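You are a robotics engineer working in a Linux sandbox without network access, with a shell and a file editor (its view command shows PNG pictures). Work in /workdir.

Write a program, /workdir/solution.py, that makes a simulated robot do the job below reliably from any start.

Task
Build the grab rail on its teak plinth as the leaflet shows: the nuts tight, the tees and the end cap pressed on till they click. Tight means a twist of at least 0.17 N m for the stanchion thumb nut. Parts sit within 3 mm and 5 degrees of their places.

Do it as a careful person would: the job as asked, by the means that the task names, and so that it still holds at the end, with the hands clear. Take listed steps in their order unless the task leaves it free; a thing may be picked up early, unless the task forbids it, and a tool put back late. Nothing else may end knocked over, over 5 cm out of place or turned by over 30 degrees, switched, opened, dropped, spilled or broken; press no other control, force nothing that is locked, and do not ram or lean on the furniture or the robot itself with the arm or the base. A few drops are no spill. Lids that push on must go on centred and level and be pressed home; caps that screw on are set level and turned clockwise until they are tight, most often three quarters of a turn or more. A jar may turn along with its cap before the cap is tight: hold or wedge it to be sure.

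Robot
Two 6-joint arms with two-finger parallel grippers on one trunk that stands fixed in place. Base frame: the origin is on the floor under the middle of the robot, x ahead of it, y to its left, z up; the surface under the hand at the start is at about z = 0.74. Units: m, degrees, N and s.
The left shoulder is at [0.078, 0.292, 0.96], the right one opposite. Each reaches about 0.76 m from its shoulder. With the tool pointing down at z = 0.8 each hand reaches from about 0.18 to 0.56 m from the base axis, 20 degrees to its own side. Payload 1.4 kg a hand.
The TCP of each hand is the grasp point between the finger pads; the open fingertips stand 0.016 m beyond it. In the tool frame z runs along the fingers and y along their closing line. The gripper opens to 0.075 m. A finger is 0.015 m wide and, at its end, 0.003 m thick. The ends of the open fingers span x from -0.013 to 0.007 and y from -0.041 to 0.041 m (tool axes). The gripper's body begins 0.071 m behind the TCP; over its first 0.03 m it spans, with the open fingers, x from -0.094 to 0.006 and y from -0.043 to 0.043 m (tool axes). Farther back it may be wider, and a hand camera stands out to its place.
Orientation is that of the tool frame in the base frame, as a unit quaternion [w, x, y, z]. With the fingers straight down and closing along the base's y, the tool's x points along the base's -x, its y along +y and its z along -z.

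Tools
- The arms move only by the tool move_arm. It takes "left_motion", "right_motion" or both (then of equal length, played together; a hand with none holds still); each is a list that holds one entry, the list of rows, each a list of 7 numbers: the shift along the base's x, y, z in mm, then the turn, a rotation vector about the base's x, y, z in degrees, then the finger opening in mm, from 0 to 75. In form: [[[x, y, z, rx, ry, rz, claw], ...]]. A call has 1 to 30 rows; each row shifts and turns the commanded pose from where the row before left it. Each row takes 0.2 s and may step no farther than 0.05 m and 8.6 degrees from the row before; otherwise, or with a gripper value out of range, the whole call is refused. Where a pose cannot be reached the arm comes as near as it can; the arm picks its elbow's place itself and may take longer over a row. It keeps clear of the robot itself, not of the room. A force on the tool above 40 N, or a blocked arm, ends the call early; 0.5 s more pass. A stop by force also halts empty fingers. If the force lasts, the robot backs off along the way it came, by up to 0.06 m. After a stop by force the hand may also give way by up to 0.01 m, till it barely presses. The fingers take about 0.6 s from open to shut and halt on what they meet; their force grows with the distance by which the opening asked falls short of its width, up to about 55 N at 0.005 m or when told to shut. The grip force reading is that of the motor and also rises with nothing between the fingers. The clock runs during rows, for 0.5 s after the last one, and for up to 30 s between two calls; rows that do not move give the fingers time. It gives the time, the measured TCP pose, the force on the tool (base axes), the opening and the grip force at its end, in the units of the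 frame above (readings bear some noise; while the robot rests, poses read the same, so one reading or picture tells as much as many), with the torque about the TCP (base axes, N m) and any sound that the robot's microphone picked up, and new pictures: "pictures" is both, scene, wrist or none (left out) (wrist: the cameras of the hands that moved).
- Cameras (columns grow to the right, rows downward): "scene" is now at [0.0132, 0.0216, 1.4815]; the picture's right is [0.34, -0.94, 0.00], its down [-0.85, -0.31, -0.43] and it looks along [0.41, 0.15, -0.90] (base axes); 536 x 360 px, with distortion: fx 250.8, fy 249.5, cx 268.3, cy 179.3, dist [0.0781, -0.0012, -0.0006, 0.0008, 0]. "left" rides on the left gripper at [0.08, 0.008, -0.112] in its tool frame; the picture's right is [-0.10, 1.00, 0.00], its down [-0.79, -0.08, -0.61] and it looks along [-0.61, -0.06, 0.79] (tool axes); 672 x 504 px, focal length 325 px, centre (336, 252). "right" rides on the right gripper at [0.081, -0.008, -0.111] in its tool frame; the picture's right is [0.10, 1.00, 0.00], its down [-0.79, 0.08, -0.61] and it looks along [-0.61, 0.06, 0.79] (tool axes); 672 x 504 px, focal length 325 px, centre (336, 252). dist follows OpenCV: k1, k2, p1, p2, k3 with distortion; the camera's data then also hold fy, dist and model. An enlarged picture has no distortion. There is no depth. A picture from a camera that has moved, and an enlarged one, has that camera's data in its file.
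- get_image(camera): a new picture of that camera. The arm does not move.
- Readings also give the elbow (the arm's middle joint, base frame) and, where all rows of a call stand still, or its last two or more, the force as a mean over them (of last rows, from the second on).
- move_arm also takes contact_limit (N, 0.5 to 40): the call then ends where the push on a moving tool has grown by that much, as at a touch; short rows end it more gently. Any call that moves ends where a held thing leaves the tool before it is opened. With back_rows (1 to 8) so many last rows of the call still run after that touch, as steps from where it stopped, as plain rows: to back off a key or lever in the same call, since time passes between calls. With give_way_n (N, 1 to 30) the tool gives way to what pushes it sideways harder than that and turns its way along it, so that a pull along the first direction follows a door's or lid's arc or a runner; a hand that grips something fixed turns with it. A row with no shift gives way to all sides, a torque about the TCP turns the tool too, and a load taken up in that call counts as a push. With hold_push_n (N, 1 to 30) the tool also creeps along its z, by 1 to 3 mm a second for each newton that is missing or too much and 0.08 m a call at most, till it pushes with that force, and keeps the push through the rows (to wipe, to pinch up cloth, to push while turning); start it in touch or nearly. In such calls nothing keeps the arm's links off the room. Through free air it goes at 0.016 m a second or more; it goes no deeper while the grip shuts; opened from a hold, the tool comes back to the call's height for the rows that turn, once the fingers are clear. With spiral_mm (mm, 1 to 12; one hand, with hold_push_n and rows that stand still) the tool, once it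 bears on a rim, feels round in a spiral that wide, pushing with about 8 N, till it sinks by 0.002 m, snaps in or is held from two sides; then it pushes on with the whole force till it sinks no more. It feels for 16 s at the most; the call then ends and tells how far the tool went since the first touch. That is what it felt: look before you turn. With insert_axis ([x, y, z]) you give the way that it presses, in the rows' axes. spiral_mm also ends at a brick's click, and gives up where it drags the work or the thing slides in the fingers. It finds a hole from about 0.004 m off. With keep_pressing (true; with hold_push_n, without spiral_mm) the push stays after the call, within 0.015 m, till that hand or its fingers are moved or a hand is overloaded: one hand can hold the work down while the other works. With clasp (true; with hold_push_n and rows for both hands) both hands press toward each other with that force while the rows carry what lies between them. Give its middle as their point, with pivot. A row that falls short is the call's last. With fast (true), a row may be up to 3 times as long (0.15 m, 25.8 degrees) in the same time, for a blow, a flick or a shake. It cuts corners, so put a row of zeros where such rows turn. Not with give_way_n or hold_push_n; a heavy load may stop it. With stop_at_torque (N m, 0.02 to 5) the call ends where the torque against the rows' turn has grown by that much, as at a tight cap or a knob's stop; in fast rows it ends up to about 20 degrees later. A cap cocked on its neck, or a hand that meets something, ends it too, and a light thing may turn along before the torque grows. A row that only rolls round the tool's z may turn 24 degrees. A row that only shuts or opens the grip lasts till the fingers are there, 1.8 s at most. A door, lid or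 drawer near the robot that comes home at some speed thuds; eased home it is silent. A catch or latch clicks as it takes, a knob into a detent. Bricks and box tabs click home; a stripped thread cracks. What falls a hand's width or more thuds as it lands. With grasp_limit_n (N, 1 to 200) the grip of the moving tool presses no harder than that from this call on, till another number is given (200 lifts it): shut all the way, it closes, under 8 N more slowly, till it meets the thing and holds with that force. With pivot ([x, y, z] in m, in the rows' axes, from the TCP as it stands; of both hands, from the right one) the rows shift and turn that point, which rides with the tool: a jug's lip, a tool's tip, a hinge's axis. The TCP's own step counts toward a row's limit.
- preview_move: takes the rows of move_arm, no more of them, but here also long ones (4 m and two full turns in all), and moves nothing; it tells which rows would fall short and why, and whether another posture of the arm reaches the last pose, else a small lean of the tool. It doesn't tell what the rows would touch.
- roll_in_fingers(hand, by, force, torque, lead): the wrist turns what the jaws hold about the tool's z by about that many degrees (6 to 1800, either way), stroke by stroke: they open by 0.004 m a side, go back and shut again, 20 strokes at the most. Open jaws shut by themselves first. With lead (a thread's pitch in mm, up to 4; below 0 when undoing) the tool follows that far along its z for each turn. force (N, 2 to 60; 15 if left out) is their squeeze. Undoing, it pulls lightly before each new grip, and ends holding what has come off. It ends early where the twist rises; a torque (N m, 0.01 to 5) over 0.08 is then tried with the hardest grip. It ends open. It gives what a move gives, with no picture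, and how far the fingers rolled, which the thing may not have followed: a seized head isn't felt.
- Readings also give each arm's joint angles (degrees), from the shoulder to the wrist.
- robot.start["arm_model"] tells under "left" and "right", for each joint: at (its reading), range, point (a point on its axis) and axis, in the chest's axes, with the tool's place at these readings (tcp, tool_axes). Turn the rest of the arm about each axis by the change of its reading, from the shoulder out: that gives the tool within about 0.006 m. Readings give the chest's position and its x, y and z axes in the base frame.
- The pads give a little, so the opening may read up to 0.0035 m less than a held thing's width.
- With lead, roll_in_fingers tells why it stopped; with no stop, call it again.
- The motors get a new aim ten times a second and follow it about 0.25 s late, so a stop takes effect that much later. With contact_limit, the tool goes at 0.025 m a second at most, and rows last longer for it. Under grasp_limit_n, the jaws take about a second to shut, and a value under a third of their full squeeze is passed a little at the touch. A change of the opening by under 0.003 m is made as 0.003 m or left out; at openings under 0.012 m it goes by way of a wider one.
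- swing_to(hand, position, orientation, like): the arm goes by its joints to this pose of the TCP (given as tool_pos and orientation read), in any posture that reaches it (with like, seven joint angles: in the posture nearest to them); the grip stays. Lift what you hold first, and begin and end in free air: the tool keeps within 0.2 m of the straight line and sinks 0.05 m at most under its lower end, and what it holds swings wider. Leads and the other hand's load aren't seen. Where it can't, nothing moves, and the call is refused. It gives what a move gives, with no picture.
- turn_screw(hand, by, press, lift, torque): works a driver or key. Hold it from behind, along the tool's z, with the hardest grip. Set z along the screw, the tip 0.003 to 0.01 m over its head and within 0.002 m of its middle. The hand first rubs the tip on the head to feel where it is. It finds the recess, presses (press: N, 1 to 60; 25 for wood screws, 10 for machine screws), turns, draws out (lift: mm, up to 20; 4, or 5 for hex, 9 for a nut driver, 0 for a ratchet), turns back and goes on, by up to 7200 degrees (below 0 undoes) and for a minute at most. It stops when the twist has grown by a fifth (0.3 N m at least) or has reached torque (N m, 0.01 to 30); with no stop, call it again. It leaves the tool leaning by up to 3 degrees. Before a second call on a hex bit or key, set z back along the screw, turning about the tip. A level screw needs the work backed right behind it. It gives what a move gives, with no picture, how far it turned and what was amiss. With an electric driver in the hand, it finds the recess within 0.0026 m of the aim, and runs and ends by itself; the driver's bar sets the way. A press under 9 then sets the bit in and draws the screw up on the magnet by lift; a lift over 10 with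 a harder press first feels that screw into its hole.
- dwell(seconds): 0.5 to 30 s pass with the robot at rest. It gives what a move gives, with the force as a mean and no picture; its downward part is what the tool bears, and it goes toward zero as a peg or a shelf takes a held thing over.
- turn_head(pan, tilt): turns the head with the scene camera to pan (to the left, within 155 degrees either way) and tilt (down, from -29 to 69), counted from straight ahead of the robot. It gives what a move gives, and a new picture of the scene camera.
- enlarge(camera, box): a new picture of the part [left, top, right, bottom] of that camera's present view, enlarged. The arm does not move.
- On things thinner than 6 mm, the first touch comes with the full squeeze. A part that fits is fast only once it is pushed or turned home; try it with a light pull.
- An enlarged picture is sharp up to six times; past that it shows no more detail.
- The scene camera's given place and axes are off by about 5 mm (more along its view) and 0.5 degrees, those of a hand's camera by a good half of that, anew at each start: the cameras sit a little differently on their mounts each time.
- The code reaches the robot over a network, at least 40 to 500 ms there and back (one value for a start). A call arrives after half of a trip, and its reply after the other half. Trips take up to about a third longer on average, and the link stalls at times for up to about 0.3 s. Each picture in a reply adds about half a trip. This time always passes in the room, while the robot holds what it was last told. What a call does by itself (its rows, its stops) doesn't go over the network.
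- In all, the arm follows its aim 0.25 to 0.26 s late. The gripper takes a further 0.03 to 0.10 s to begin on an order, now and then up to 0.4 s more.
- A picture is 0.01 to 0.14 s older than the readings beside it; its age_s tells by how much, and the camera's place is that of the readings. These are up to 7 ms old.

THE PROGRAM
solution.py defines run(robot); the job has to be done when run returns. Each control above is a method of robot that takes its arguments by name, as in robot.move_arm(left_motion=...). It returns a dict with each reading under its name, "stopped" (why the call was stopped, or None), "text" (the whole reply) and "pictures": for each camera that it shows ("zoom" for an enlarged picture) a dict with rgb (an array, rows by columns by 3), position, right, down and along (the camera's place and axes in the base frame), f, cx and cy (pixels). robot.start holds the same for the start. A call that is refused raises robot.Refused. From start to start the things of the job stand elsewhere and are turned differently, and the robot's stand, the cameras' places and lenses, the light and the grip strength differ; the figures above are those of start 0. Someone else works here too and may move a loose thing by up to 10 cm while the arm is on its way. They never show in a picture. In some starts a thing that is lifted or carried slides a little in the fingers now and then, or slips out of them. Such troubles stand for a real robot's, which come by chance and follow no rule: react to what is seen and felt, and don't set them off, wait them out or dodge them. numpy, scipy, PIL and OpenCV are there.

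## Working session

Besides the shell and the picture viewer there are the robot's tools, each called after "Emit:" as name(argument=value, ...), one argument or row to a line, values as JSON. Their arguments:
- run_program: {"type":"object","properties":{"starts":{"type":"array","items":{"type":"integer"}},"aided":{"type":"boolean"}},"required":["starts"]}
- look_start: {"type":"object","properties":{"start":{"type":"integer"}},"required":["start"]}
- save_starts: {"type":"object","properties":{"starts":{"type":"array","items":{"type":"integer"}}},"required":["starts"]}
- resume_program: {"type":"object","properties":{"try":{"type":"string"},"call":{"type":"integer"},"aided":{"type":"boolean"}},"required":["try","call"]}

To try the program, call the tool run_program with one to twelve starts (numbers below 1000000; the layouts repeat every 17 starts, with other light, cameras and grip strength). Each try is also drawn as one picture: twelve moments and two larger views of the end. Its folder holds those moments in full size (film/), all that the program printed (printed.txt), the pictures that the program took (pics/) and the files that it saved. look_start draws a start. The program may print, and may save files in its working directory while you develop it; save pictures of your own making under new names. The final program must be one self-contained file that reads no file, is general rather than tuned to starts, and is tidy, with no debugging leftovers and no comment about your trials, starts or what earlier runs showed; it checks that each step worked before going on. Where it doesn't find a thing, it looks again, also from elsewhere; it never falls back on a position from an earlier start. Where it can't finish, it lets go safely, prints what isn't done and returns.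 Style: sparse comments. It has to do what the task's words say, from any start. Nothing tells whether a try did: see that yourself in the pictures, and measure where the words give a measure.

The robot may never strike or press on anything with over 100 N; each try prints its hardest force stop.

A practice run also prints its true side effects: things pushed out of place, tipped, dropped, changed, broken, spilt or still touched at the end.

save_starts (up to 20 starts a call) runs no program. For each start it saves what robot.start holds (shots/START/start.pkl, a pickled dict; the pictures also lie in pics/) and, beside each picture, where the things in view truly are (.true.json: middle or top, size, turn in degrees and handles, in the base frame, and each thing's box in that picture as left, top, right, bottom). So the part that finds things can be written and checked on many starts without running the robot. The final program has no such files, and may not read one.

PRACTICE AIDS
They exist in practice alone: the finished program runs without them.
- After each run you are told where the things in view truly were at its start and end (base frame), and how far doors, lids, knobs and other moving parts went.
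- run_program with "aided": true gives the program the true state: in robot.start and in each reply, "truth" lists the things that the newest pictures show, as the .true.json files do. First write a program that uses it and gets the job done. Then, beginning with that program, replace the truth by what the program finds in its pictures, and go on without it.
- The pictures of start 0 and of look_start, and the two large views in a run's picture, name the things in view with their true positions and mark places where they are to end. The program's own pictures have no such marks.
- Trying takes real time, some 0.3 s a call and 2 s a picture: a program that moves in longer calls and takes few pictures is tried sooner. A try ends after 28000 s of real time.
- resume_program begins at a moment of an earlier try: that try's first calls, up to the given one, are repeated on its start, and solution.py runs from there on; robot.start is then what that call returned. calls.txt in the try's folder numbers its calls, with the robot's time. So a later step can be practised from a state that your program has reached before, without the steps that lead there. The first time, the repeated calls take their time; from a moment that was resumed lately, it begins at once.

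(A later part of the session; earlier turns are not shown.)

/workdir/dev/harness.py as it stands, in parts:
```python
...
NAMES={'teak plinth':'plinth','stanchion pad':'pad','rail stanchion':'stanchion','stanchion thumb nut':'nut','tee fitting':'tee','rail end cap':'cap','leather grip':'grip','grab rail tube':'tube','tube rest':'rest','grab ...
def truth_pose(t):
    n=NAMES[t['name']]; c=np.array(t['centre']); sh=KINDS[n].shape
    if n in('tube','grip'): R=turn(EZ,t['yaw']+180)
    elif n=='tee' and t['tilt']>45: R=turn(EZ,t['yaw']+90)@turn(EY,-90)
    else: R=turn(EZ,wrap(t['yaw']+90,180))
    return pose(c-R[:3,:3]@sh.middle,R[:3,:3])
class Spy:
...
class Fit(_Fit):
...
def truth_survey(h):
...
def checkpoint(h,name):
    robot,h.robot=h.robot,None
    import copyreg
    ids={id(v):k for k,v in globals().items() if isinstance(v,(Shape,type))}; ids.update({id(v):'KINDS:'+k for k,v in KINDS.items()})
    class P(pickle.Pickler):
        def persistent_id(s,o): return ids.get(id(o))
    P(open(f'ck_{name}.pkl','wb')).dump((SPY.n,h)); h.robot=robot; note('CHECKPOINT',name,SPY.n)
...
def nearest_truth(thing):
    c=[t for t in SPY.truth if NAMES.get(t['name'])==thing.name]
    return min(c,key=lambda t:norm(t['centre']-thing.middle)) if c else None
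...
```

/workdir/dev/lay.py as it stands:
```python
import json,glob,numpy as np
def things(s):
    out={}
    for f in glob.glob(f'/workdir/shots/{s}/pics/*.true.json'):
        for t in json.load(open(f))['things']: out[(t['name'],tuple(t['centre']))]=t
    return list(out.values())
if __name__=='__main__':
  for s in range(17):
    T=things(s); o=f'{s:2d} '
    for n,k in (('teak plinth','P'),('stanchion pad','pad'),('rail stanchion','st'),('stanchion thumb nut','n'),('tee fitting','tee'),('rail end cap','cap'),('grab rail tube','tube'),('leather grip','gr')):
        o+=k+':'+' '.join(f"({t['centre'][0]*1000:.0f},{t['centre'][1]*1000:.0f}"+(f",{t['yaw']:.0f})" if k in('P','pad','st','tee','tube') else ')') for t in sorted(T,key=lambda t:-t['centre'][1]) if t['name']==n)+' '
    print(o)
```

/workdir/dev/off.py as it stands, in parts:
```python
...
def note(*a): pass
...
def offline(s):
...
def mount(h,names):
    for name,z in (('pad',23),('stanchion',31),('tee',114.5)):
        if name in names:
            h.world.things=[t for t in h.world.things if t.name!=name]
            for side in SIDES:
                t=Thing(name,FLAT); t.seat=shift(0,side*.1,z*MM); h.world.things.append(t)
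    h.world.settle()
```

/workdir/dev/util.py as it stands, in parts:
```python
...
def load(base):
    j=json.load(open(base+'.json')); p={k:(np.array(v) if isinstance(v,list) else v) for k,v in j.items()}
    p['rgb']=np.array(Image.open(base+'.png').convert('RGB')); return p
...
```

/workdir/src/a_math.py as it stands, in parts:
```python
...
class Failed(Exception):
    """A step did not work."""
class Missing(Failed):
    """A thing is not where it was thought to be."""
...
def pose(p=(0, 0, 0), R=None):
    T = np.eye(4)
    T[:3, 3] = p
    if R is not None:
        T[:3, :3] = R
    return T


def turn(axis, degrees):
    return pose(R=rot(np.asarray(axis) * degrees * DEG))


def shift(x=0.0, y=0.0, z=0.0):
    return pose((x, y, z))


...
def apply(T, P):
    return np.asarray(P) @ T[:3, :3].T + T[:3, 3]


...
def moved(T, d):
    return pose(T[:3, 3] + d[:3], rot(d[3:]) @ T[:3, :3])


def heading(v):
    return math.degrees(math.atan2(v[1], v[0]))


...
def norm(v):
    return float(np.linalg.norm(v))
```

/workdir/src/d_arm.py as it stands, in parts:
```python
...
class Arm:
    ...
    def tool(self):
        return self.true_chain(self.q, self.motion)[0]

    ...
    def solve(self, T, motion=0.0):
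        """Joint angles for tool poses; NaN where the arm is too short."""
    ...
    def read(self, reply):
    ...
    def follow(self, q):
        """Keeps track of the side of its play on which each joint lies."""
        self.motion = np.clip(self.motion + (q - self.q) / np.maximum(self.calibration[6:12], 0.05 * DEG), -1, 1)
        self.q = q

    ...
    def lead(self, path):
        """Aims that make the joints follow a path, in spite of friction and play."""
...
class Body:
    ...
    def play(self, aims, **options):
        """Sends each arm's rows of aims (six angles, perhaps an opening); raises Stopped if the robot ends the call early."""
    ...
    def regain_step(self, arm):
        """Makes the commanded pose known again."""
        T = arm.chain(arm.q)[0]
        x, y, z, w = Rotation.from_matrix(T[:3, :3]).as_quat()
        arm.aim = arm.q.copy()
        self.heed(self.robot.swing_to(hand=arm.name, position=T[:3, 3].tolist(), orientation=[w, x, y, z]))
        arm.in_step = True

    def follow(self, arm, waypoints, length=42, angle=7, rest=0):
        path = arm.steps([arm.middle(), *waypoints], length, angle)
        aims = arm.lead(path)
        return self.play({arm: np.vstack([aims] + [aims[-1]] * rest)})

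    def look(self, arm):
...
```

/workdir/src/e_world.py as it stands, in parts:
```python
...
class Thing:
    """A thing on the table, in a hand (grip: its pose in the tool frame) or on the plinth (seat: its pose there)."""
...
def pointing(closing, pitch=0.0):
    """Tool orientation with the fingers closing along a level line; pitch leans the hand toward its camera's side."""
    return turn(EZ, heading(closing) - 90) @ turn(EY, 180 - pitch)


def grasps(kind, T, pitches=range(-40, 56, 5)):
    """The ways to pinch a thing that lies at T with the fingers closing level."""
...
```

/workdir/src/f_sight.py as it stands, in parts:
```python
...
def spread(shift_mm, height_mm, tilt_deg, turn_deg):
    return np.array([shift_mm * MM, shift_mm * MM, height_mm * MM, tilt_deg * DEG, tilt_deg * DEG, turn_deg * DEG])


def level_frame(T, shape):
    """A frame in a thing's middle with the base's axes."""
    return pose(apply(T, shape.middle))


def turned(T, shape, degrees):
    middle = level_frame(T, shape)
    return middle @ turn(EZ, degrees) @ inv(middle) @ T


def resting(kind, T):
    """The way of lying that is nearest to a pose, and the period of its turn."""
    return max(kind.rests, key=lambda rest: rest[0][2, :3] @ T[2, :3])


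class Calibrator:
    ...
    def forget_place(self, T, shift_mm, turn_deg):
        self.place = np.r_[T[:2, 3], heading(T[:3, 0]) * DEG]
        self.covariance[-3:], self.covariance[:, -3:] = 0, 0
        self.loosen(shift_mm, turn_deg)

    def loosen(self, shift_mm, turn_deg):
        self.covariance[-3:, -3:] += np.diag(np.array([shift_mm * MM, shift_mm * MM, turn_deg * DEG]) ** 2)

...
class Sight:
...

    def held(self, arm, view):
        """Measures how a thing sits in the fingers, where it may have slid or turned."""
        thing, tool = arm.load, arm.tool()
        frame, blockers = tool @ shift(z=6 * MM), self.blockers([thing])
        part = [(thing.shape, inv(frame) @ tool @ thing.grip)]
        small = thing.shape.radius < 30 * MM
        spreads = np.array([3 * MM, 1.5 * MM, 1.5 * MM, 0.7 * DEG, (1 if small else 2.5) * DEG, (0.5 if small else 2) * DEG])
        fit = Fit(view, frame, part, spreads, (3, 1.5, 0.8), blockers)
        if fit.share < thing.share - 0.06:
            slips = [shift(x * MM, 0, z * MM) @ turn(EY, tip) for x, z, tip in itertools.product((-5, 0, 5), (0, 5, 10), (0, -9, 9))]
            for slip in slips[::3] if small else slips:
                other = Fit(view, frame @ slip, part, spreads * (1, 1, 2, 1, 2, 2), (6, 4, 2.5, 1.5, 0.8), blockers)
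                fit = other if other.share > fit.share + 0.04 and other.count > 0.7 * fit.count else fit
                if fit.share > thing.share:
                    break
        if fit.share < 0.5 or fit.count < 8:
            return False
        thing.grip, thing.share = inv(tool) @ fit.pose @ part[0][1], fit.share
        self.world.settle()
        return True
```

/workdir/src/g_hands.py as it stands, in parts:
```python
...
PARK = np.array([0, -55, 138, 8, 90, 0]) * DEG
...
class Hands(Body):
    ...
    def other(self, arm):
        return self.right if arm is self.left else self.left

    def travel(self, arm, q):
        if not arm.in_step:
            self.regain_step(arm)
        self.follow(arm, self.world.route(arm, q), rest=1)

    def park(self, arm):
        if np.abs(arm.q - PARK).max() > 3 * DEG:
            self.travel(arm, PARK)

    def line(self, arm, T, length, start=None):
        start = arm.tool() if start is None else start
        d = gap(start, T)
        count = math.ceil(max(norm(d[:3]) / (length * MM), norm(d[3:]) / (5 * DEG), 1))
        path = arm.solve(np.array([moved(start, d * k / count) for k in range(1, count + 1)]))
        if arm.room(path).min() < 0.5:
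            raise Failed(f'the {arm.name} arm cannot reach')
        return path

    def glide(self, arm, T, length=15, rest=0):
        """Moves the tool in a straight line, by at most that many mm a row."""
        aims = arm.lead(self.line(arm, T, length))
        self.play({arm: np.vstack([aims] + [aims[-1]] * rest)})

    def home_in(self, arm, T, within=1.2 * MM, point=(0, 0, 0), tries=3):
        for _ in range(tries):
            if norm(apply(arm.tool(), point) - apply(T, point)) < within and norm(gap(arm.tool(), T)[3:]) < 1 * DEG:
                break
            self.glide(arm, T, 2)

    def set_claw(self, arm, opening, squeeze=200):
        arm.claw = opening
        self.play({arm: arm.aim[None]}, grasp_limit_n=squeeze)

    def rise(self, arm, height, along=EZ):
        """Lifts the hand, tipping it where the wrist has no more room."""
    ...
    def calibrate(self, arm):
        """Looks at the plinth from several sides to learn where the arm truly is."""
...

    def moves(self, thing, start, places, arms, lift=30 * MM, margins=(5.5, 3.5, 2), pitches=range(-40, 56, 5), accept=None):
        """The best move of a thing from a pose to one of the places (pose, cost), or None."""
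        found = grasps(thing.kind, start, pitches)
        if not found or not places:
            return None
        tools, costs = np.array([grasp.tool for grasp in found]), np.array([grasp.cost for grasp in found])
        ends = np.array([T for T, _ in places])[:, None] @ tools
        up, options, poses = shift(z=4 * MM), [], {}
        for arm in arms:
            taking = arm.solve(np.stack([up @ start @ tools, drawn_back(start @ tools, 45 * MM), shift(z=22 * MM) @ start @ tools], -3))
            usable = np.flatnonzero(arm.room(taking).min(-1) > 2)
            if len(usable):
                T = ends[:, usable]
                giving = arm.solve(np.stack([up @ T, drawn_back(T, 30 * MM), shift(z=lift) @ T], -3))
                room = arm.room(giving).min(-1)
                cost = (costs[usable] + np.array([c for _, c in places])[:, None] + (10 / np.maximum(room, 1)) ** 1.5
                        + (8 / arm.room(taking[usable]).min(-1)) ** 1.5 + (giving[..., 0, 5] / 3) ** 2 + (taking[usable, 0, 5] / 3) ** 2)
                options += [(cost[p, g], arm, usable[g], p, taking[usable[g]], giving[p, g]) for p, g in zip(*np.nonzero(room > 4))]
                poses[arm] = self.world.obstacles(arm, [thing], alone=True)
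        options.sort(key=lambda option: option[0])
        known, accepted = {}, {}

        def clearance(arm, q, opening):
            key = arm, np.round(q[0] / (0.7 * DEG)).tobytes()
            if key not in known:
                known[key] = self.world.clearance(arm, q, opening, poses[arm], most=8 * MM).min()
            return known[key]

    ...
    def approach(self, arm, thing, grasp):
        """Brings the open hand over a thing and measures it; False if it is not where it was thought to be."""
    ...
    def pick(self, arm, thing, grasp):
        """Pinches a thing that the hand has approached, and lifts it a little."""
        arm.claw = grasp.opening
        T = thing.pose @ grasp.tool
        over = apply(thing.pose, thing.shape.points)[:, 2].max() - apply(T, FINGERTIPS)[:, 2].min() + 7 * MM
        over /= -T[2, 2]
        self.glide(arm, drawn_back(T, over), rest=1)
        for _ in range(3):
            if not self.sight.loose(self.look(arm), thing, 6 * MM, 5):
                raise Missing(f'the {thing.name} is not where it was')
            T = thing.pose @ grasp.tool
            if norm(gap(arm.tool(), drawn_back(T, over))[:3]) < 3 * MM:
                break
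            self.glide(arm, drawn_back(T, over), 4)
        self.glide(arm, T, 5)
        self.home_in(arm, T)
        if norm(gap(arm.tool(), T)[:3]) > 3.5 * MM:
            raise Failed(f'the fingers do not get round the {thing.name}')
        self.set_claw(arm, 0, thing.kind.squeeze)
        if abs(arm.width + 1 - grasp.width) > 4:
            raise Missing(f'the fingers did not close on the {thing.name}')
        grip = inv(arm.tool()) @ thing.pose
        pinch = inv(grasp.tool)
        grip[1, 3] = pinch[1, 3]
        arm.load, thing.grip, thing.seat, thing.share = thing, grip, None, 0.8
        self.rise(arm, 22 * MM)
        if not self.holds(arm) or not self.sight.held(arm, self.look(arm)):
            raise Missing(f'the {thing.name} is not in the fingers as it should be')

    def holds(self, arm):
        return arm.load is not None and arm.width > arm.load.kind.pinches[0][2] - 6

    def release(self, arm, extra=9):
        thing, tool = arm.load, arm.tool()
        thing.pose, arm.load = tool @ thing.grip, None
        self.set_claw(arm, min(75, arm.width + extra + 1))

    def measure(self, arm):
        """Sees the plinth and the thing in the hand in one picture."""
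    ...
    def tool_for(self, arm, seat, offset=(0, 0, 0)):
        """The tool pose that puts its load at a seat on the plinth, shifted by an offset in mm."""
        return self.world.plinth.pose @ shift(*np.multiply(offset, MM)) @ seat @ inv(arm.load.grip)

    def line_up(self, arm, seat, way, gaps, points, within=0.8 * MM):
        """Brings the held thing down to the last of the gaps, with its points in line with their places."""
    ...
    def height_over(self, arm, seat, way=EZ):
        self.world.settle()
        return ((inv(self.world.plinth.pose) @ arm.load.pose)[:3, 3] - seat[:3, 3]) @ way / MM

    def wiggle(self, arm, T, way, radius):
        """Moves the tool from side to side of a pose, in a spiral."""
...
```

View /workdir/start0/pics/000_scene.png

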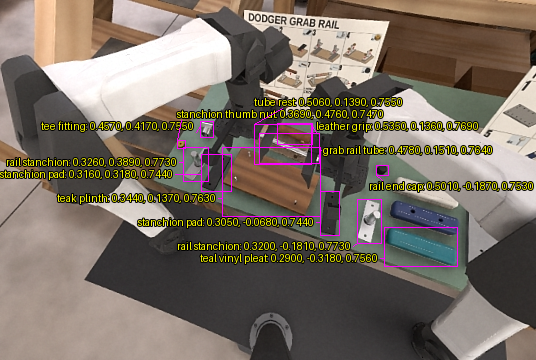

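View /workdir/pics/leaf0.png

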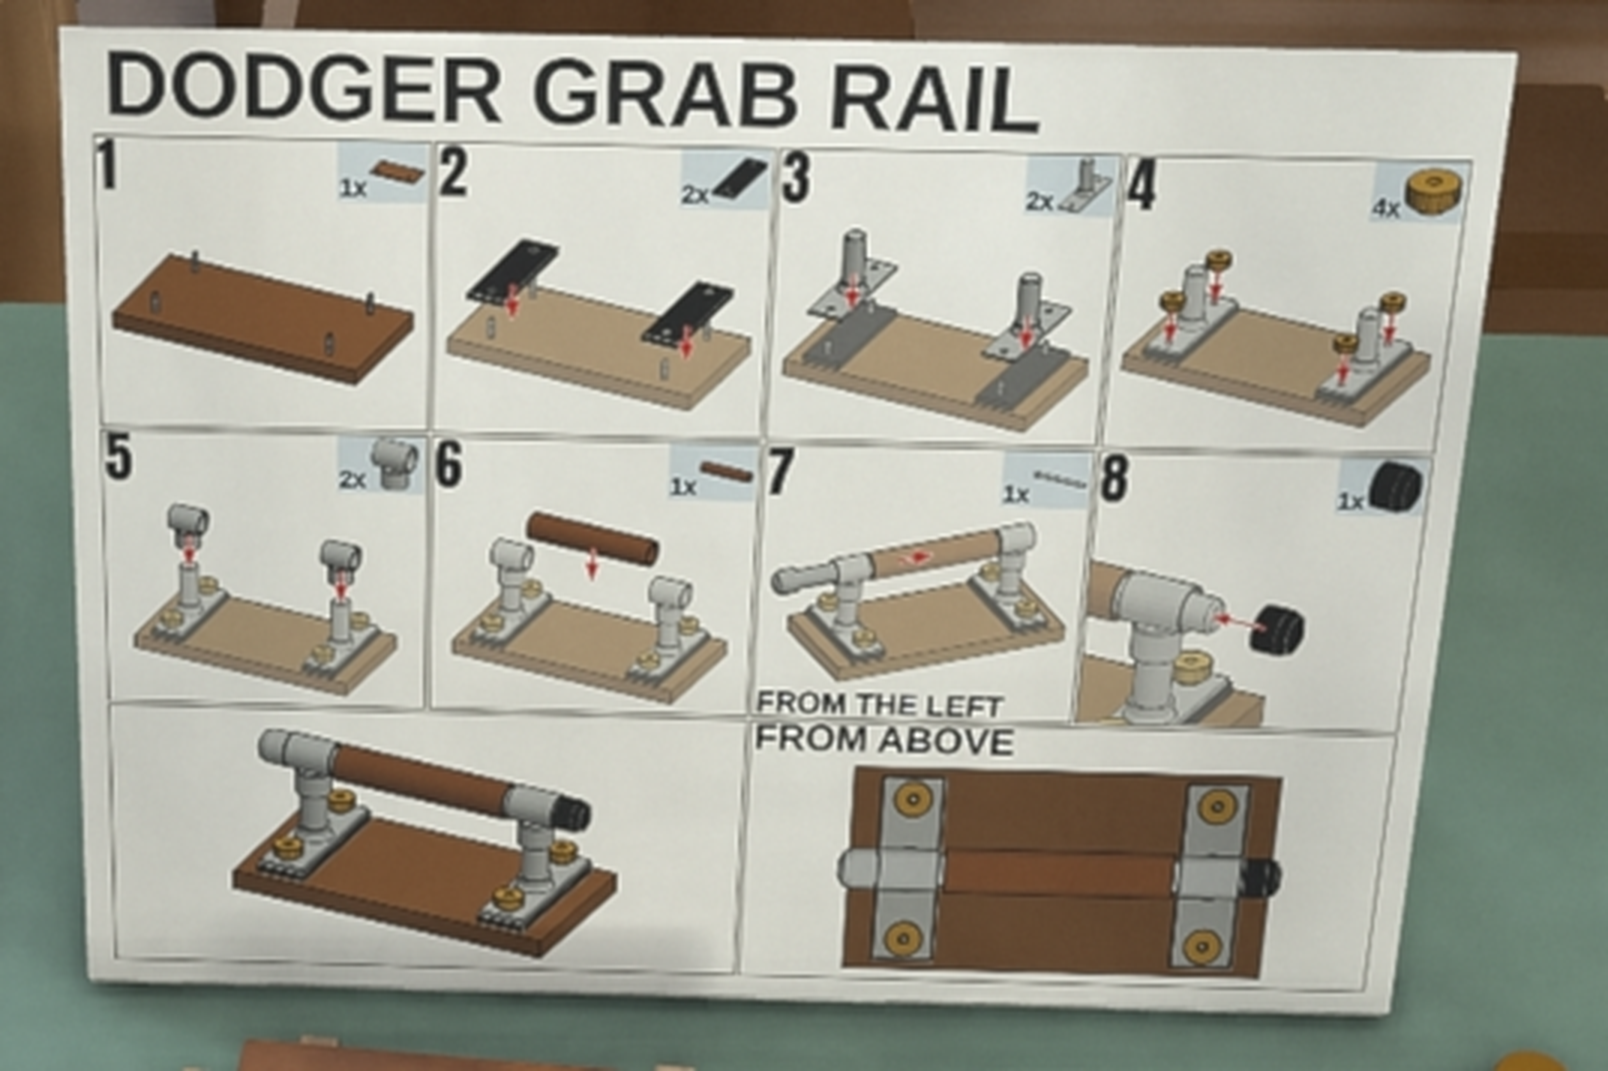

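```bash
cd /workdir && python3 dev/lay.py; cat runs/017_start1/printed.txt; ls runs/017_start1; tail -5 runs/017_start1/calls.txt | cut -c1-200
```

```text
 0 P:(344,137,-93) pad:(316,318,-91) (305,-68,-83) st:(326,389,-98) (320,-181,-92) n:(369,476) (510,339) (447,-77) (423,-134) tee:(457,417,96) (520,-40,25) cap:(501,-187) tube:(478,151,174) gr:(535,136) 
 1 P:(355,25,-90) pad:(345,222,-91) (324,-204,-103) st:(341,292,-84) (338,-282,-93) n:(445,344) (653,214) (548,-124) (565,-311) tee:(570,338,41) (445,-162,-105) cap:(442,-264) tube:(475,27,176) gr:(532,15) 
 2 P:(254,108,-84) pad:(236,355,94) (228,-99,-79) st:(284,441,-65) (295,-171,-86) n:(421,395) (450,341) (419,-63) (504,-123) tee:(400,464,129) (461,-212,-176) cap:(333,-82) tube:(385,115,-179) gr:(443,108) 
 3 P:(331,89,-96) pad:(335,288,-86) (351,-129,-90) st:(407,361,83) (311,-215,86) n:(515,288) (454,288) (488,-105) (465,-162) tee:(551,231,-167) cap:(554,-75) tube:(472,70,-179) gr:(531,62) 
 4 P:(239,114,-100) pad:(245,312,-84) (240,-85,-93) st:(273,411,-117) (211,-161,-78) n:(397,345) (452,284) (471,-64) (436,-181) tee:(527,395,-28) (365,-103,-113) cap:(486,-157) tube:(398,153,178) gr:(456,143) 
 5 P:(416,147,-92) pad:(372,343,-85) (394,-58,-96) st:(418,409,-92) (362,-162,-108) n:(600,457) (609,-67) (584,-238) tee:(535,419,106) (504,-145,104) cap:(621,-1) tube:(536,205,-177) gr:(595,199) 
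 6 P:(287,66,-84) pad:(280,275,-90) (305,-129,-92) st:(297,379,-148) (266,-196,-84) n:(478,359) (479,296) (460,-160) (545,-257) tee:(401,329,171) (474,-68,102) cap:(496,-233) tube:(423,127,176) gr:(481,115) 
 7 P:(429,27,-97) pad:(453,221,-91) (528,-174,-98) st:(410,319,124) (438,-248,-89) n:(646,255) (596,245) (759,-186) (458,-302) tee:(531,332,-27) (584,-270,-152) cap:(654,-191) tube:(564,37,179) gr:(622,28) 
 8 P:(319,79,-90) pad:(328,295,-71) (274,-116,-94) st:(446,351,-7) (277,-188,-96) n:(531,299) (509,221) (468,-172) (456,-225) tee:(365,404,2) (382,-117,-25) cap:(404,-222) tube:(433,83,-180) gr:(491,75) 
 9 P:(258,73,-91) pad:(235,267,-79) (282,-112,-84) st:(206,356,-106) (216,-185,-99) n:(538,361) (439,263) (552,-173) (434,-187) tee:(356,292,107) (329,-199,80) cap:(445,-80) tube:(383,83,-180) gr:(441,75) 
10 P:(394,134,-91) pad:(392,329,-88) (425,-58,-103) st:(369,390,-92) (377,-137,-95) n:(399,448) (501,381) (586,-173) (424,-196) tee:(644,377,-53) (526,-175,11) cap:(597,-99) tube:(541,150,-178) gr:(599,144) 
11 P:(217,118,-87) pad:(224,321,-95) (208,-88,-91) st:(231,411,-93) (225,-175,71) n:(482,410) (442,314) (443,-139) (334,-142) tee:(410,430,44) (392,-48,-93) cap:(447,-25) tube:(358,163,-172) gr:(416,163) 
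12 P:(381,47,-89) pad:(392,231,-89) (371,-190,-103) st:(406,345,93) (399,-283,-95) n:(358,284) (657,214) (610,-88) (582,-220) tee:(541,269,-113) (511,-206,-67) cap:(623,-168) tube:(514,79,174) gr:(571,64) 
13 P:(236,94,-90) pad:(230,275,-90) (216,-140,-87) st:(237,364,55) (260,-207,-96) n:(362,340) (489,292) (477,-48) (473,-155) tee:(401,415,-49) (345,-135,-128) cap:(526,-185) tube:(362,155,-171) gr:(420,156) 
14 P:(353,140,-89) pad:(336,335,-96) (364,-69,-86) st:(465,403,-176) (316,-180,-86) n:(306,406) (565,274) (573,-41) (461,-137) tee:(551,406,129) (471,-195,90) cap:(511,-34) tube:(487,145,179) gr:(545,136) 
15 P:(410,135,94) pad:(422,320,-92) (368,-63,-102) st:(471,407,-109) (350,-143,-90) n:(360,471) (617,-115) (468,-186) tee:(682,329,32) (487,-101,-60) cap:(563,-51) tube:(541,141,178) gr:(599,131) 
16 P:(323,-28,-87) pad:(371,158,-89) (320,-232,-90) st:(335,242,119) (310,-314,-65) n:(505,-209) (624,-325) tee:(445,294,-80) (443,-321,-171) cap:(420,-209) tube:(462,-26,172) gr:(518,-42) 
pad 1 0 height -1.2 [ 1.4 -0.6  2.6]
pad -1 0 height -2.4 [0.6 0.  3.7]
stanchion 1 0 height 0.3 [-4.2  1.4  1.4]
stanchion -1 0 height 0.2 [3.3 0.3 1.5]
137
calls.txt
ck_nuts.pkl
film
film.png
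fits
notes.txt
pics
printed.txt
solution.py
133 206.7 s get_image
134 208.5 s move_arm
135 209.7 s move_arm
136 211.4 s move_arm
137 211.8 s get_image
```

```bash
cd /workdir && cp -r src bak/src_1 && python3 - <<'EOF'
import re
p='src/g_hands.py'; s=open(p).read()
s=s.replace('''    def line(self, arm, T, length, start=None):
        start = arm.tool() if start is None else start
        d = gap(start, T)
        count = math.ceil(max(norm(d[:3]) / (length * MM), norm(d[3:]) / (5 * DEG), 1))
        path = arm.solve(np.array([moved(start, d * k / count) for k in range(1, count + 1)]))
        if arm.room(path).min() < 0.5:
            raise Failed(f'the {arm.name} arm cannot reach')
        return path

    def glide(self, arm, T, length=15, rest=0):
        """Moves the tool in a straight line, by at most that many mm a row."""
        aims = arm.lead(self.line(arm, T, length))
        self.play({arm: np.vstack([aims] + [aims[-1]] * rest)})
''','''    def glide_together(self, goals, length=15, rest=0):
        """Moves the tools in straight lines, by at most that many mm a row."""
        moves = {arm: gap(arm.tool(), T) for arm, T in goals.items()}
        count = max(math.ceil(max(norm(d[:3]) / (length * MM), norm(d[3:]) / (5 * DEG), 1)) for d in moves.values())
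        aims = {}
        for arm, d in moves.items():
            path = arm.solve(np.array([moved(arm.tool(), d * k / count) for k in range(1, count + 1)]))
            if arm.room(path).min() < 0.5:
                raise Failed(f'the {arm.name} arm cannot reach')
            aims[arm] = arm.lead(path)[np.r_[:count, [-1] * rest].astype(int)]
        self.play(aims)

    def glide(self, arm, T, length=15, rest=0):
        self.glide_together({arm: T}, length, rest)
''')
s=s.replace('''    def moves(self, thing, start, places, arms, lift=30 * MM, margins=(5.5, 3.5, 2), pitches=range(-40, 56, 5), accept=None):
        """The best move of a thing from a pose to one of the places (pose, cost), or None."""
        found = grasps(thing.kind, start, pitches)
''','''    def moves(self, thing, start, places, arms, lift=30 * MM, lean=70, margins=(5.5, 3.5, 2), accept=None):
        """The best move of a thing from a pose to one of the places (pose, cost), where the tool may lean so far; or None."""
        found = grasps(thing.kind, start)
''')
s=s.replace('''        up, options, poses = shift(z=4 * MM), [], {}
''','''        upright = ends[..., 2, 2] < -math.cos(lean * DEG)
        up, options, poses = shift(z=4 * MM), [], {}
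''')
s=s.replace('''            usable = np.flatnonzero(arm.room(taking).min(-1) > 2)
''','''            usable = np.flatnonzero((arm.room(taking).min(-1) > 2) & upright.any(0))
''')
s=s.replace('''                room = arm.room(giving).min(-1)
''','''                room = arm.room(giving).min(-1) * upright[:, usable]
''')
open(p,'w').write(s)

p='src/f_sight.py'; s=open(p).read()
s=s.replace('''    def held(self, arm, view):''','''    def seated(self, view, thing, offsets=((0, 0, 0),)):
        """Measures a mounted thing, trying these offsets (mm) from its seat; gives its pose on the plinth, or None."""
        shape, blockers, plinth = thing.shape, self.blockers([thing]), self.world.plinth.pose
        fits = []
        for offset in offsets:
            T = plinth @ shift(*np.multiply(offset, MM)) @ thing.seat
            frame = level_frame(T, shape)
            fit = Fit(view, frame, [(shape, inv(frame) @ T)], spread(0.8, 2, 1, 1e-3 if thing.name == 'nut' else 3), (2.5, 1.5, 0.8), blockers)
            fits.append((fit.share, fit.count, inv(plinth) @ fit.pose @ inv(frame) @ T))
        share, count, T = max(fits, key=lambda item: item[0])
        return T if share > 0.5 and count > 8 else None

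    def held(self, arm, view):''')
open(p,'w').write(s)
EOF
cat > src/h_work.py <<'EOF'


# ---------------------------------------------------------------- fetching and placing

class Work(Hands):
    def spots(self, thing, toward):
        """Free places, on the table or the plinth, at which a thing may be put down: (pose, cost)."""
        world, reach = self.world, thing.shape.radius
        grid = [(x, y, TABLE) for x in np.arange(0.27, 0.6, 0.025) for y in world.corner[1] - np.arange(0.04, 0.8, 0.025)
                if min(x - world.corner[0], world.corner[1] - y) > reach + 15 * MM]
        points = np.vstack([grid, apply(world.plinth.pose, box((-20, 0, 20), (-20, 0, 20), (PLINTH_TOP,)))])
        free = np.full(len(points), np.inf)
        for shape, T, _ in world.obstacles(self.left, [thing], alone=True):
            for height in (4 * MM, 20 * MM):
                distance = np.min([solid.distance(apply(inv(T), points + height * EZ)) for solid in shape.solids[:1 if shape is PLINTH else None]], 0)
                free = np.minimum(free, np.where((points[:, 2] > TABLE) & (shape is PLINTH), np.inf, distance))
        cost = (np.linalg.norm(points - thing.middle, axis=1) + np.linalg.norm(points - toward, axis=1)) / 0.2 + 0.04 / np.maximum(free - reach, MM)
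        chosen = []
        for k in np.argsort(cost):
            if free[k] > reach + 12 * MM and all(norm(points[k] - points[i]) > 45 * MM for i in chosen):
                chosen.append(k)
        return [(points[k], cost[k]) for k in chosen[:16]]

    def put_down_places(self, thing, spots, rests):
        places = []
        for (point, cost), (rest, _) in itertools.product(spots, rests):
            middle = apply(rest, thing.shape.middle) * (1, 1, 0)
            places += [(shift(*point) @ turn(EZ, a) @ shift(*-middle) @ rest, cost) for a in range(0, 360, 60 if thing.kind.round else 20)]
        return places

    def plan(self, thing, final, toward):
        """The next move toward the one that final(pose) gives, and whether it is that one itself."""
        move = final(thing.pose)
        if move:
            return move, True
        spots = self.spots(thing, toward)

        def relay(start, accept, rests):
            for first in range(0, len(spots), 4):
                move = self.moves(thing, start, self.put_down_places(thing, spots[first:first + 4], rests), self.arms, accept=accept)
                if move:
                    return move

        ready = thing.kind.rests[-1:]
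        move = relay(thing.pose, final, ready) or relay(thing.pose, lambda T: relay(T, final, ready), [resting(thing.kind, thing.pose)])
        if not move:
            raise Failed(f'no way to take the {thing.name} to its place')
        return move, False

    def fetch(self, thing, final, toward):
        """Takes a thing into the hand as final(pose) asks; puts it down and takes it anew where one grasp will not do."""
        for _ in range(4):
            for _ in range(3):
                move, direct = self.plan(thing, final, toward)
                if self.approach(move.arm, thing, move.grasp):
                    break
            self.pick(move.arm, thing, move.grasp)
            if direct:
                return move
            self.put_down(move.arm, move.place)
        raise Failed(f'the {thing.name} could not be taken up as it has to be')

    def put_down(self, arm, place):
        thing = arm.load
        self.travel(arm, arm.solve(shift(z=22 * MM) @ place @ inv(thing.grip)))
        if not (self.holds(arm) and self.sight.held(arm, self.look(arm))):
            raise Missing(f'the {thing.name} is not in the fingers as it should be')
        T = place @ inv(thing.grip)
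        self.glide(arm, shift(z=5 * MM) @ T, 6)
        self.glide(arm, shift(z=-2 * MM) @ T, 2)
        self.release(arm)
        thing.pose = pose((*thing.pose[:2, 3], place[2, 3]), place[:3, :3])
        self.withdraw(arm)

    def withdraw(self, arm, distance=40 * MM):
        self.rise(arm, distance, -arm.tool()[:3, 2])

    def bring(self, name, seat, turns, drop, lean):
        """Fetches the handiest loose thing of a sort and holds it over its seat; gives the arm and the seat as turned."""
        world = self.world
        loose = [thing for thing in world.all(name) if thing.seat is None]
        if not loose:
            raise Missing(f'no {name} is to be seen')
        side = np.sign(seat[1, 3])
        thing = max(loose, key=lambda thing: side * thing.middle[1])

        def final(start):
            places = [(world.plinth.pose @ seat @ turn(EZ, a), 0) for a in turns]
            return self.moves(thing, start, places, self.arms, (drop + 20) * MM, lean)

        move = self.fetch(thing, final, (world.plinth.pose @ seat)[:3, 3])
        seat = min((seat @ turn(EZ, a) for a in turns), key=lambda T: norm(gap(world.plinth.pose @ T, move.place)))
        self.travel(move.arm, move.arm.solve(self.tool_for(move.arm, seat, (0, 0, drop + 20))))
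        self.measure(move.arm)
        return move.arm, seat

    def enter(self, arm, seat, drop, depth, points):
        """Lowers the held thing onto what it meets that high over its seat, and makes sure that it has gone on by depth."""
        gaps = (drop + 9, drop + 3)
        for _ in range(4):
            self.line_up(arm, seat, EZ, gaps, points)
            T = self.tool_for(arm, seat, (0, 0, drop - depth - 3))
            self.glide(arm, T, 2.5, rest=1)
            self.measure(arm)
            note('ENTRY', arm.load.name, drop, '%.1f' % self.height_over(arm, seat), arm.force)
            if self.height_over(arm, seat) < drop - 0.7 * depth:
                return
            self.wiggle(arm, T, EZ, 4 * MM)
            self.sight.calibrator.loosen(2, 1)
            self.measure(arm)
            note('WIGGLE', '%.1f' % self.height_over(arm, seat), arm.force)
            if self.height_over(arm, seat) < drop - 0.5 * depth:
                return
            self.rise(arm, 10 * MM)
            self.measure(arm)
            gaps = (drop + 6, drop + 3)
        raise Failed(f'the {arm.load.name} does not go on')

    def leave(self, arm, seat, heights=(0,)):
        """Lets go of a thing at its seat, draws back and measures how it sits."""
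        thing = arm.load
        self.release(arm)
        thing.seat = seat
        self.sight.calibrator.loosen(2, 1)
        self.withdraw(arm)
        T = self.sight.seated(self.measure(arm), thing, [(0, 0, z) for z in heights])
        note('LEFT', thing.name, T is not None and gap(seat, T) / np.repeat([MM, DEG], 3))
        if T is None:
            thing.seat = None
            raise Missing(f'the {thing.name} is not at its place')
        return gap(seat, T) / np.repeat([MM, DEG], 3)
EOF
cat > src/j_job.py <<'EOF'


# ---------------------------------------------------------------- the steps of the leaflet

STUDS = box((50, -50), (0,), (0,))
NUT_START = 41.0


class Job(Work):
    def at_seat(self, name, seat):
        for thing in self.world.all(name):
            if thing.seat is not None and norm((thing.seat - seat)[:2, 3]) < 10 * MM:
                return thing

    def make_room(self):
        """Slides the plinth away from the robot if the hands could not turn the near nuts."""
        world = self.world
        T = world.plinth.pose
        if apply(T, box((-50,), (-100, 100), (0,)))[:, 0].min() > 0.238:
            return
        rest = world.all('rest')[0]
        farthest = apply(rest.pose, REST.points)[:, 0].min() - PLINTH.high[0] + 40 * MM
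        goal = pose((min(0.308, farthest), T[1, 3], TABLE))
        self.drag([goal, shift(-10 * MM) @ goal])

    def drag(self, goals):
        """Takes the plinth by its far studs and slides it through these poses."""
        world, grips = self.world, {}
        for arm, side in zip(self.arms, SIDES):
            obstacles = world.obstacles(arm, [world.plinth])
            options = []
            for yaw, pitch in itertools.product(range(-30, 46, 15), (-10, 0, 10)):
                grip = shift(50 * MM, side * 100 * MM, 36 * MM) @ turn(EZ, -side * yaw) @ pointing(EY, pitch) @ shift(0, 0, -8 * MM)
                q = arm.solve(np.array([shift(z=z) @ T @ grip for T in (world.plinth.pose, *goals) for z in (0, 40 * MM)]))
                if arm.room(q).min() > 3:
                    room = world.clearance(arm, q[:2], 30, obstacles, most=15 * MM).min() / MM
                    options.append((room + min(arm.room(q).min(), 12) - abs(pitch) / 4 - abs(yaw) / 10, grip))
            if not options:
                raise Failed('the plinth is out of reach')
            grips[arm] = max(options, key=lambda option: option[0])[1]
            arm.claw = 30
            self.travel(arm, arm.solve(shift(z=40 * MM) @ world.plinth.pose @ grips[arm]))
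            self.measure(arm)
            self.glide(arm, world.plinth.pose @ grips[arm], 5)
            self.home_in(arm, world.plinth.pose @ grips[arm], 1.5 * MM)
        for arm in self.arms:
            self.set_claw(arm, 0)
        note('studs', [arm.width for arm in self.arms])
        if min(arm.width for arm in self.arms) < 2:
            raise Missing('the fingers missed a stud')
        for goal in goals:
            lag = np.zeros((2, 3))
            for _ in range(3):
                self.glide_together({arm: shift(*more) @ goal @ grips[arm] for arm, more in zip(self.arms, lag)}, 4)
                studs = np.array([arm.tool()[:3, 3] - (goal @ grips[arm])[:3, 3] for arm in self.arms]) * (1, 1, 0)
                note('drag', studs.ravel() / MM, [arm.force for arm in self.arms])
                if np.abs(studs[:, 0]).max() < 2.5 * MM:
                    break
                lag = np.clip(lag - studs * (1, 0, 0), -20 * MM, 20 * MM)
        self.glide_together({arm: arm.tool() for arm in self.arms})
        world.plinth.pose = goals[-1]
        self.sight.calibrator.forget_place(goals[-1], 8, 3)
        for arm in self.arms:
            self.set_claw(arm, 30)
            self.rise(arm, 45 * MM)
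            self.measure(arm)

    def lay(self, name, side):
        """Puts a pad or a stanchion over a pair of studs."""
        height = PLINTH_TOP if name == 'pad' else PAD_TOP
        drop = STUD_TOP - height
        arm, seat = self.bring(name, shift(0, side * 100 * MM, height * MM), (0, 180), drop, 21)
        self.enter(arm, seat, drop, 6, STUDS)
        self.glide(arm, self.tool_for(arm, seat, (0, 0, -2)), 3)
        self.leave(arm, seat)

    def set_nut(self, stud):
        seat = shift(*stud[:2], NUT_START * MM)
        arm, seat = self.bring('nut', seat, range(0, 360, 20), STUD_TOP - NUT_START, 26)
        self.enter(arm, seat, STUD_TOP - NUT_START, 5, np.zeros((1, 3)))
        self.leave(arm, seat, (0, 3))

    def nut_tool(self, nut, yaw, pitch):
        """The tool pose that pinches a nut on its stud, with the fingertips clear of the plate."""
        T = shift(*nut.seat[:3, 3]) @ shift(z=9 * MM) @ turn(EZ, yaw) @ pointing(EY, pitch) @ shift(MM, 0, -10 * MM)
        T[2, 3] += max(0, (PLATE_TOP + 3) * MM - apply(T, FINGERTIPS)[:, 2].min())
        return self.world.plinth.pose @ T

    def stroke_window(self, nut):
        """The arm, its pitch and the first and last heading of the longest handy stroke."""
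        yaws, options = np.arange(-180, 181, 3), []
        for arm, pitch in itertools.product(self.arms, (0, 10, 20, 30)):
            q = arm.solve(np.array([self.nut_tool(nut, yaw, pitch) for yaw in yaws]))
            good = arm.room(q) > 3.5
            if good.any():
                obstacles = self.world.obstacles(arm, [nut], alone=True)
                good[good] = self.world.clearance(arm, q[good], 33, obstacles, most=8 * MM) > 4 * MM
            for first, last in np.flatnonzero(np.diff(np.r_[0, good, 0])).reshape(-1, 2) - (0, 1):
                while last - first > 46:
                    first, last = (first + 1, last) if abs(q[first, 5]) > abs(q[last, 5]) else (first, last - 1)
                span = yaws[last] - yaws[first]
                stretch = max(0, 30 - arm.room(q[first:last + 1] * (1, 1, 1, 1, 1, 0)).min()) / 100
                options.append((span * (1 - pitch / 80 - stretch), span, arm, pitch, yaws[last], yaws[first]))
        options = [option for option in options if option[1] > 24]
        if not options:
            raise Failed('no room to turn a nut')
        return max(options, key=lambda option: option[0])[2:]

    def screw(self, stud):
        """Runs a nut down its stud, stroke by stroke, till its twist rises."""
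        nut = self.at_seat('nut', shift(*stud))
        arm, pitch, first, last = self.stroke_window(nut)
        note('window', arm.name, pitch, first, last)
        self.park(self.other(arm))
        arm.claw = 36
        self.travel(arm, arm.solve(shift(z=25 * MM) @ self.nut_tool(nut, first, pitch)))
        self.measure(arm)
        self.glide(arm, shift(z=16 * MM) @ self.nut_tool(nut, first, pitch), 4)
        self.home_in(arm, shift(z=16 * MM) @ self.nut_tool(nut, first, pitch))
        self.glide(arm, self.nut_tool(nut, first, pitch), 4)
        self.home_in(arm, self.nut_tool(nut, first, pitch))
        yaws = np.linspace(first, last, math.ceil((first - last) / 13) + 1)
        trim, turned_by = np.zeros(3), 0
        for stroke in range(200):
            path = arm.solve(np.array([shift(*trim) @ self.nut_tool(nut, yaw, pitch) for yaw in yaws]))
            aims = arm.lead(path[1:])
            stop = None
            try:
                self.play({arm: np.c_[np.vstack([arm.aim, aims]), [0] * len(yaws)]}, fast=True, grasp_limit_n=40, stop_at_torque=0.3)
            except Stopped as e:
                stop = str(e)
            twist_now, width = arm.torque[2], arm.width
            yaw = heading((inv(self.world.plinth.pose) @ arm.tool())[:3, 1]) - 90
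            if stop:
                self.set_claw(arm, 34)
                self.regain_step(arm)
                path = path[yaws > yaw]
                path = np.vstack([path, arm.middle()])
            aims = arm.lead(path[-2::-1])
            self.play({arm: np.c_[np.vstack([arm.aim, aims]), [34] * len(path)]}, fast=True)
            error = gap(self.nut_tool(nut, first, pitch), arm.tool())[:3]
            trim -= 0.4 * error
            turned_by += first - yaw - 6
            nut.seat = shift(*stud[:2], max(PLATE_TOP, NUT_START - turned_by / 360) * MM)
            note('stroke', stroke, '%.0f' % turned_by, 'tq %.2f' % twist_now, 'w %.1f' % width, error / MM, stop, nut_truth(nut))
            if stop and turned_by > 1500 or turned_by > 3200:
                break
            if stroke % 6 == 5:
                self.measure(arm)
        self.regain_step(arm)
        self.withdraw(arm)
        T = self.sight.seated(self.measure(arm), nut, [(0, 0, z) for z in (0, 3)])
        note('nut seat', T is not None and T[:3, 3] / MM)
EOF
cat >> dev/harness.py <<'EOF'
def nut_truth(n):
    t=nearest_truth(n); return t and ('%.1f'%((t['centre'][2]-TABLE)/MM),t['yaw'])
def resurvey(h):
    for a in h.arms: h.park(a)
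    r=h.robot.turn_head(pan=5,tilt=58); w=h.world; keep=[t for t in w.things if t.seat is not None or t.name=='plinth']
    new=[Thing(NAMES[t['name']],truth_pose(t)) for t in r['truth'] if t['name'] in NAMES]
    new=[t for t in new if not any(k.name==t.name and norm(k.middle-t.middle)<(.2 if t.name=='plinth' else .015) for k in keep)]
    for n in('rest','leaflet'):
        if not any(t.name==n for t in new): new+=w.all(n)
    w.things=keep+new; note('things',[t.name for t in new])
EOF
cat > dev/p6.py <<'EOF'
import glob,traceback
for _f in sorted(glob.glob('/workdir/src/*.py'))+['/workdir/dev/harness.py']: exec(compile(open(_f).read(),_f,'exec'))
def run(robot):
    global SPY
    SPY=robot=Spy(robot); h=Job(robot)
    for a in h.arms: h.follow(a,[PARK]); h.regain_step(a)
    truth_survey(h)
    for a in h.arms: h.calibrate(a)
    checkpoint(h,'cal')
    h.make_room(); resurvey(h); checkpoint(h,'room')
    for name in('pad','stanchion'):
        for side in SIDES: h.lay(name,side)
    checkpoint(h,'st')
    for k,stud in enumerate(box((50,-50),(100,-100),(0,))[[0,2,1,3]]):
        h.set_nut(stud); checkpoint(h,f'n{k}'); h.screw(stud)
    checkpoint(h,'nuts')
EOF
cp dev/p6.py solution.py
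cat > /tmp/t1.py <<'EOF'
exec(open('/workdir/dev/off.py').read())
Hands=Job
for s in range(17):
    h=offline(s); P=h.world.plinth.pose; o=f'{s:2d} '
    if apply(P, box((-50,), (-100, 100), (0,)))[:, 0].min() < 0.238:
        rest=h.world.all('rest')[0]; far=apply(rest.pose, REST.points)[:, 0].min() - PLINTH.high[0] + 40 * MM
        h.world.plinth.pose=pose((min(.308,far)-.01,P[1,3],TABLE)); o+='slide %.0f->%.0f '%(P[0,3]/MM,h.world.plinth.pose[0,3]/MM)
    mount(h,('pad','stanchion'))
    t0=time.time()
    for stud in box((50,-50),(100,-100),(0,)):
        n=Thing('nut',FLAT); n.seat=shift(*stud[:2],.041)
        try: a,p,f,l=h.stroke_window(n); o+=f'| {a.name[0]} p{p} {f}..{l} ({f-l}) '
        except Failed as e: o+='| none '
    print(o,'%.1fs'%(time.time()-t0))
EOF
python3 /tmp/t1.py
```

```text
 0 | l p0 69..-69 (138) | l p0 69..-69 (138) | l p30 -27..-99 (72) | r p0 177..111 (66)  1.9s
 1 | l p0 69..-69 (138) | r p0 69..-69 (138) | r p0 177..111 (66) | l p0 -111..-174 (63)  2.1s
 2 slide 254->298 | l p0 69..-69 (138) | l p0 69..-69 (138) | r p30 99..60 (39) | l p30 -60..-99 (39)  2.1s
 3 | l p0 69..-69 (138) | r p0 69..-69 (138) | l p30 -30..-99 (69) | r p10 174..129 (45)  2.0s
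 4 slide 239->298 | l p0 69..-69 (138) | l p0 69..-69 (138) | r p30 99..60 (39) | l p30 -60..-99 (39)  2.1s
 5 | l p0 69..-69 (138) | l p0 69..-69 (138) | l p30 63..-75 (138) | l p30 39..-99 (138)  1.6s
 6 slide 287->298 | l p0 69..-69 (138) | r p0 69..-69 (138) | r p30 99..60 (39) | l p30 -60..-99 (39)  2.1s
 7 | l p0 69..-69 (138) | r p0 69..-69 (138) | l p30 48..-90 (138) | l p30 39..-99 (138)  1.8s
 8 | l p0 69..-69 (138) | r p0 69..-69 (138) | r p10 180..129 (51) | l p10 -129..-171 (42)  2.1s
 9 slide 258->298 | l p0 69..-69 (138) | r p0 69..-69 (138) | r p30 99..60 (39) | l p30 -60..-99 (39)  2.4s
10 | l p0 69..-69 (138) | l p0 69..-69 (138) | l p30 57..-81 (138) | l p30 39..-99 (138)  1.7s
11 slide 217->280 | l p0 69..-69 (138) | l p0 69..-69 (138) | r p20 96..69 (27) | l p20 -69..-96 (27)  2.2s
12 | l p0 69..-69 (138) | r p0 69..-69 (138) | l p30 39..-99 (138) | r p30 99..-39 (138)  2.1s
13 slide 236->282 | l p0 69..-69 (138) | l p0 69..-69 (138) | r p20 96..69 (27) | l p20 -69..-96 (27)  2.3s
14 | l p0 69..-69 (138) | l p0 69..-69 (138) | r p30 99..27 (72) | r p0 171..111 (60)  1.9s
15 | l p0 69..-69 (138) | l p0 69..-69 (138) | l p30 51..-87 (138) | l p30 39..-99 (138)  1.8s
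16 | l p0 69..-69 (138) | r p0 69..-69 (138) | r p10 171..129 (42) | l p0 -111..-180 (69)  2.3s
```

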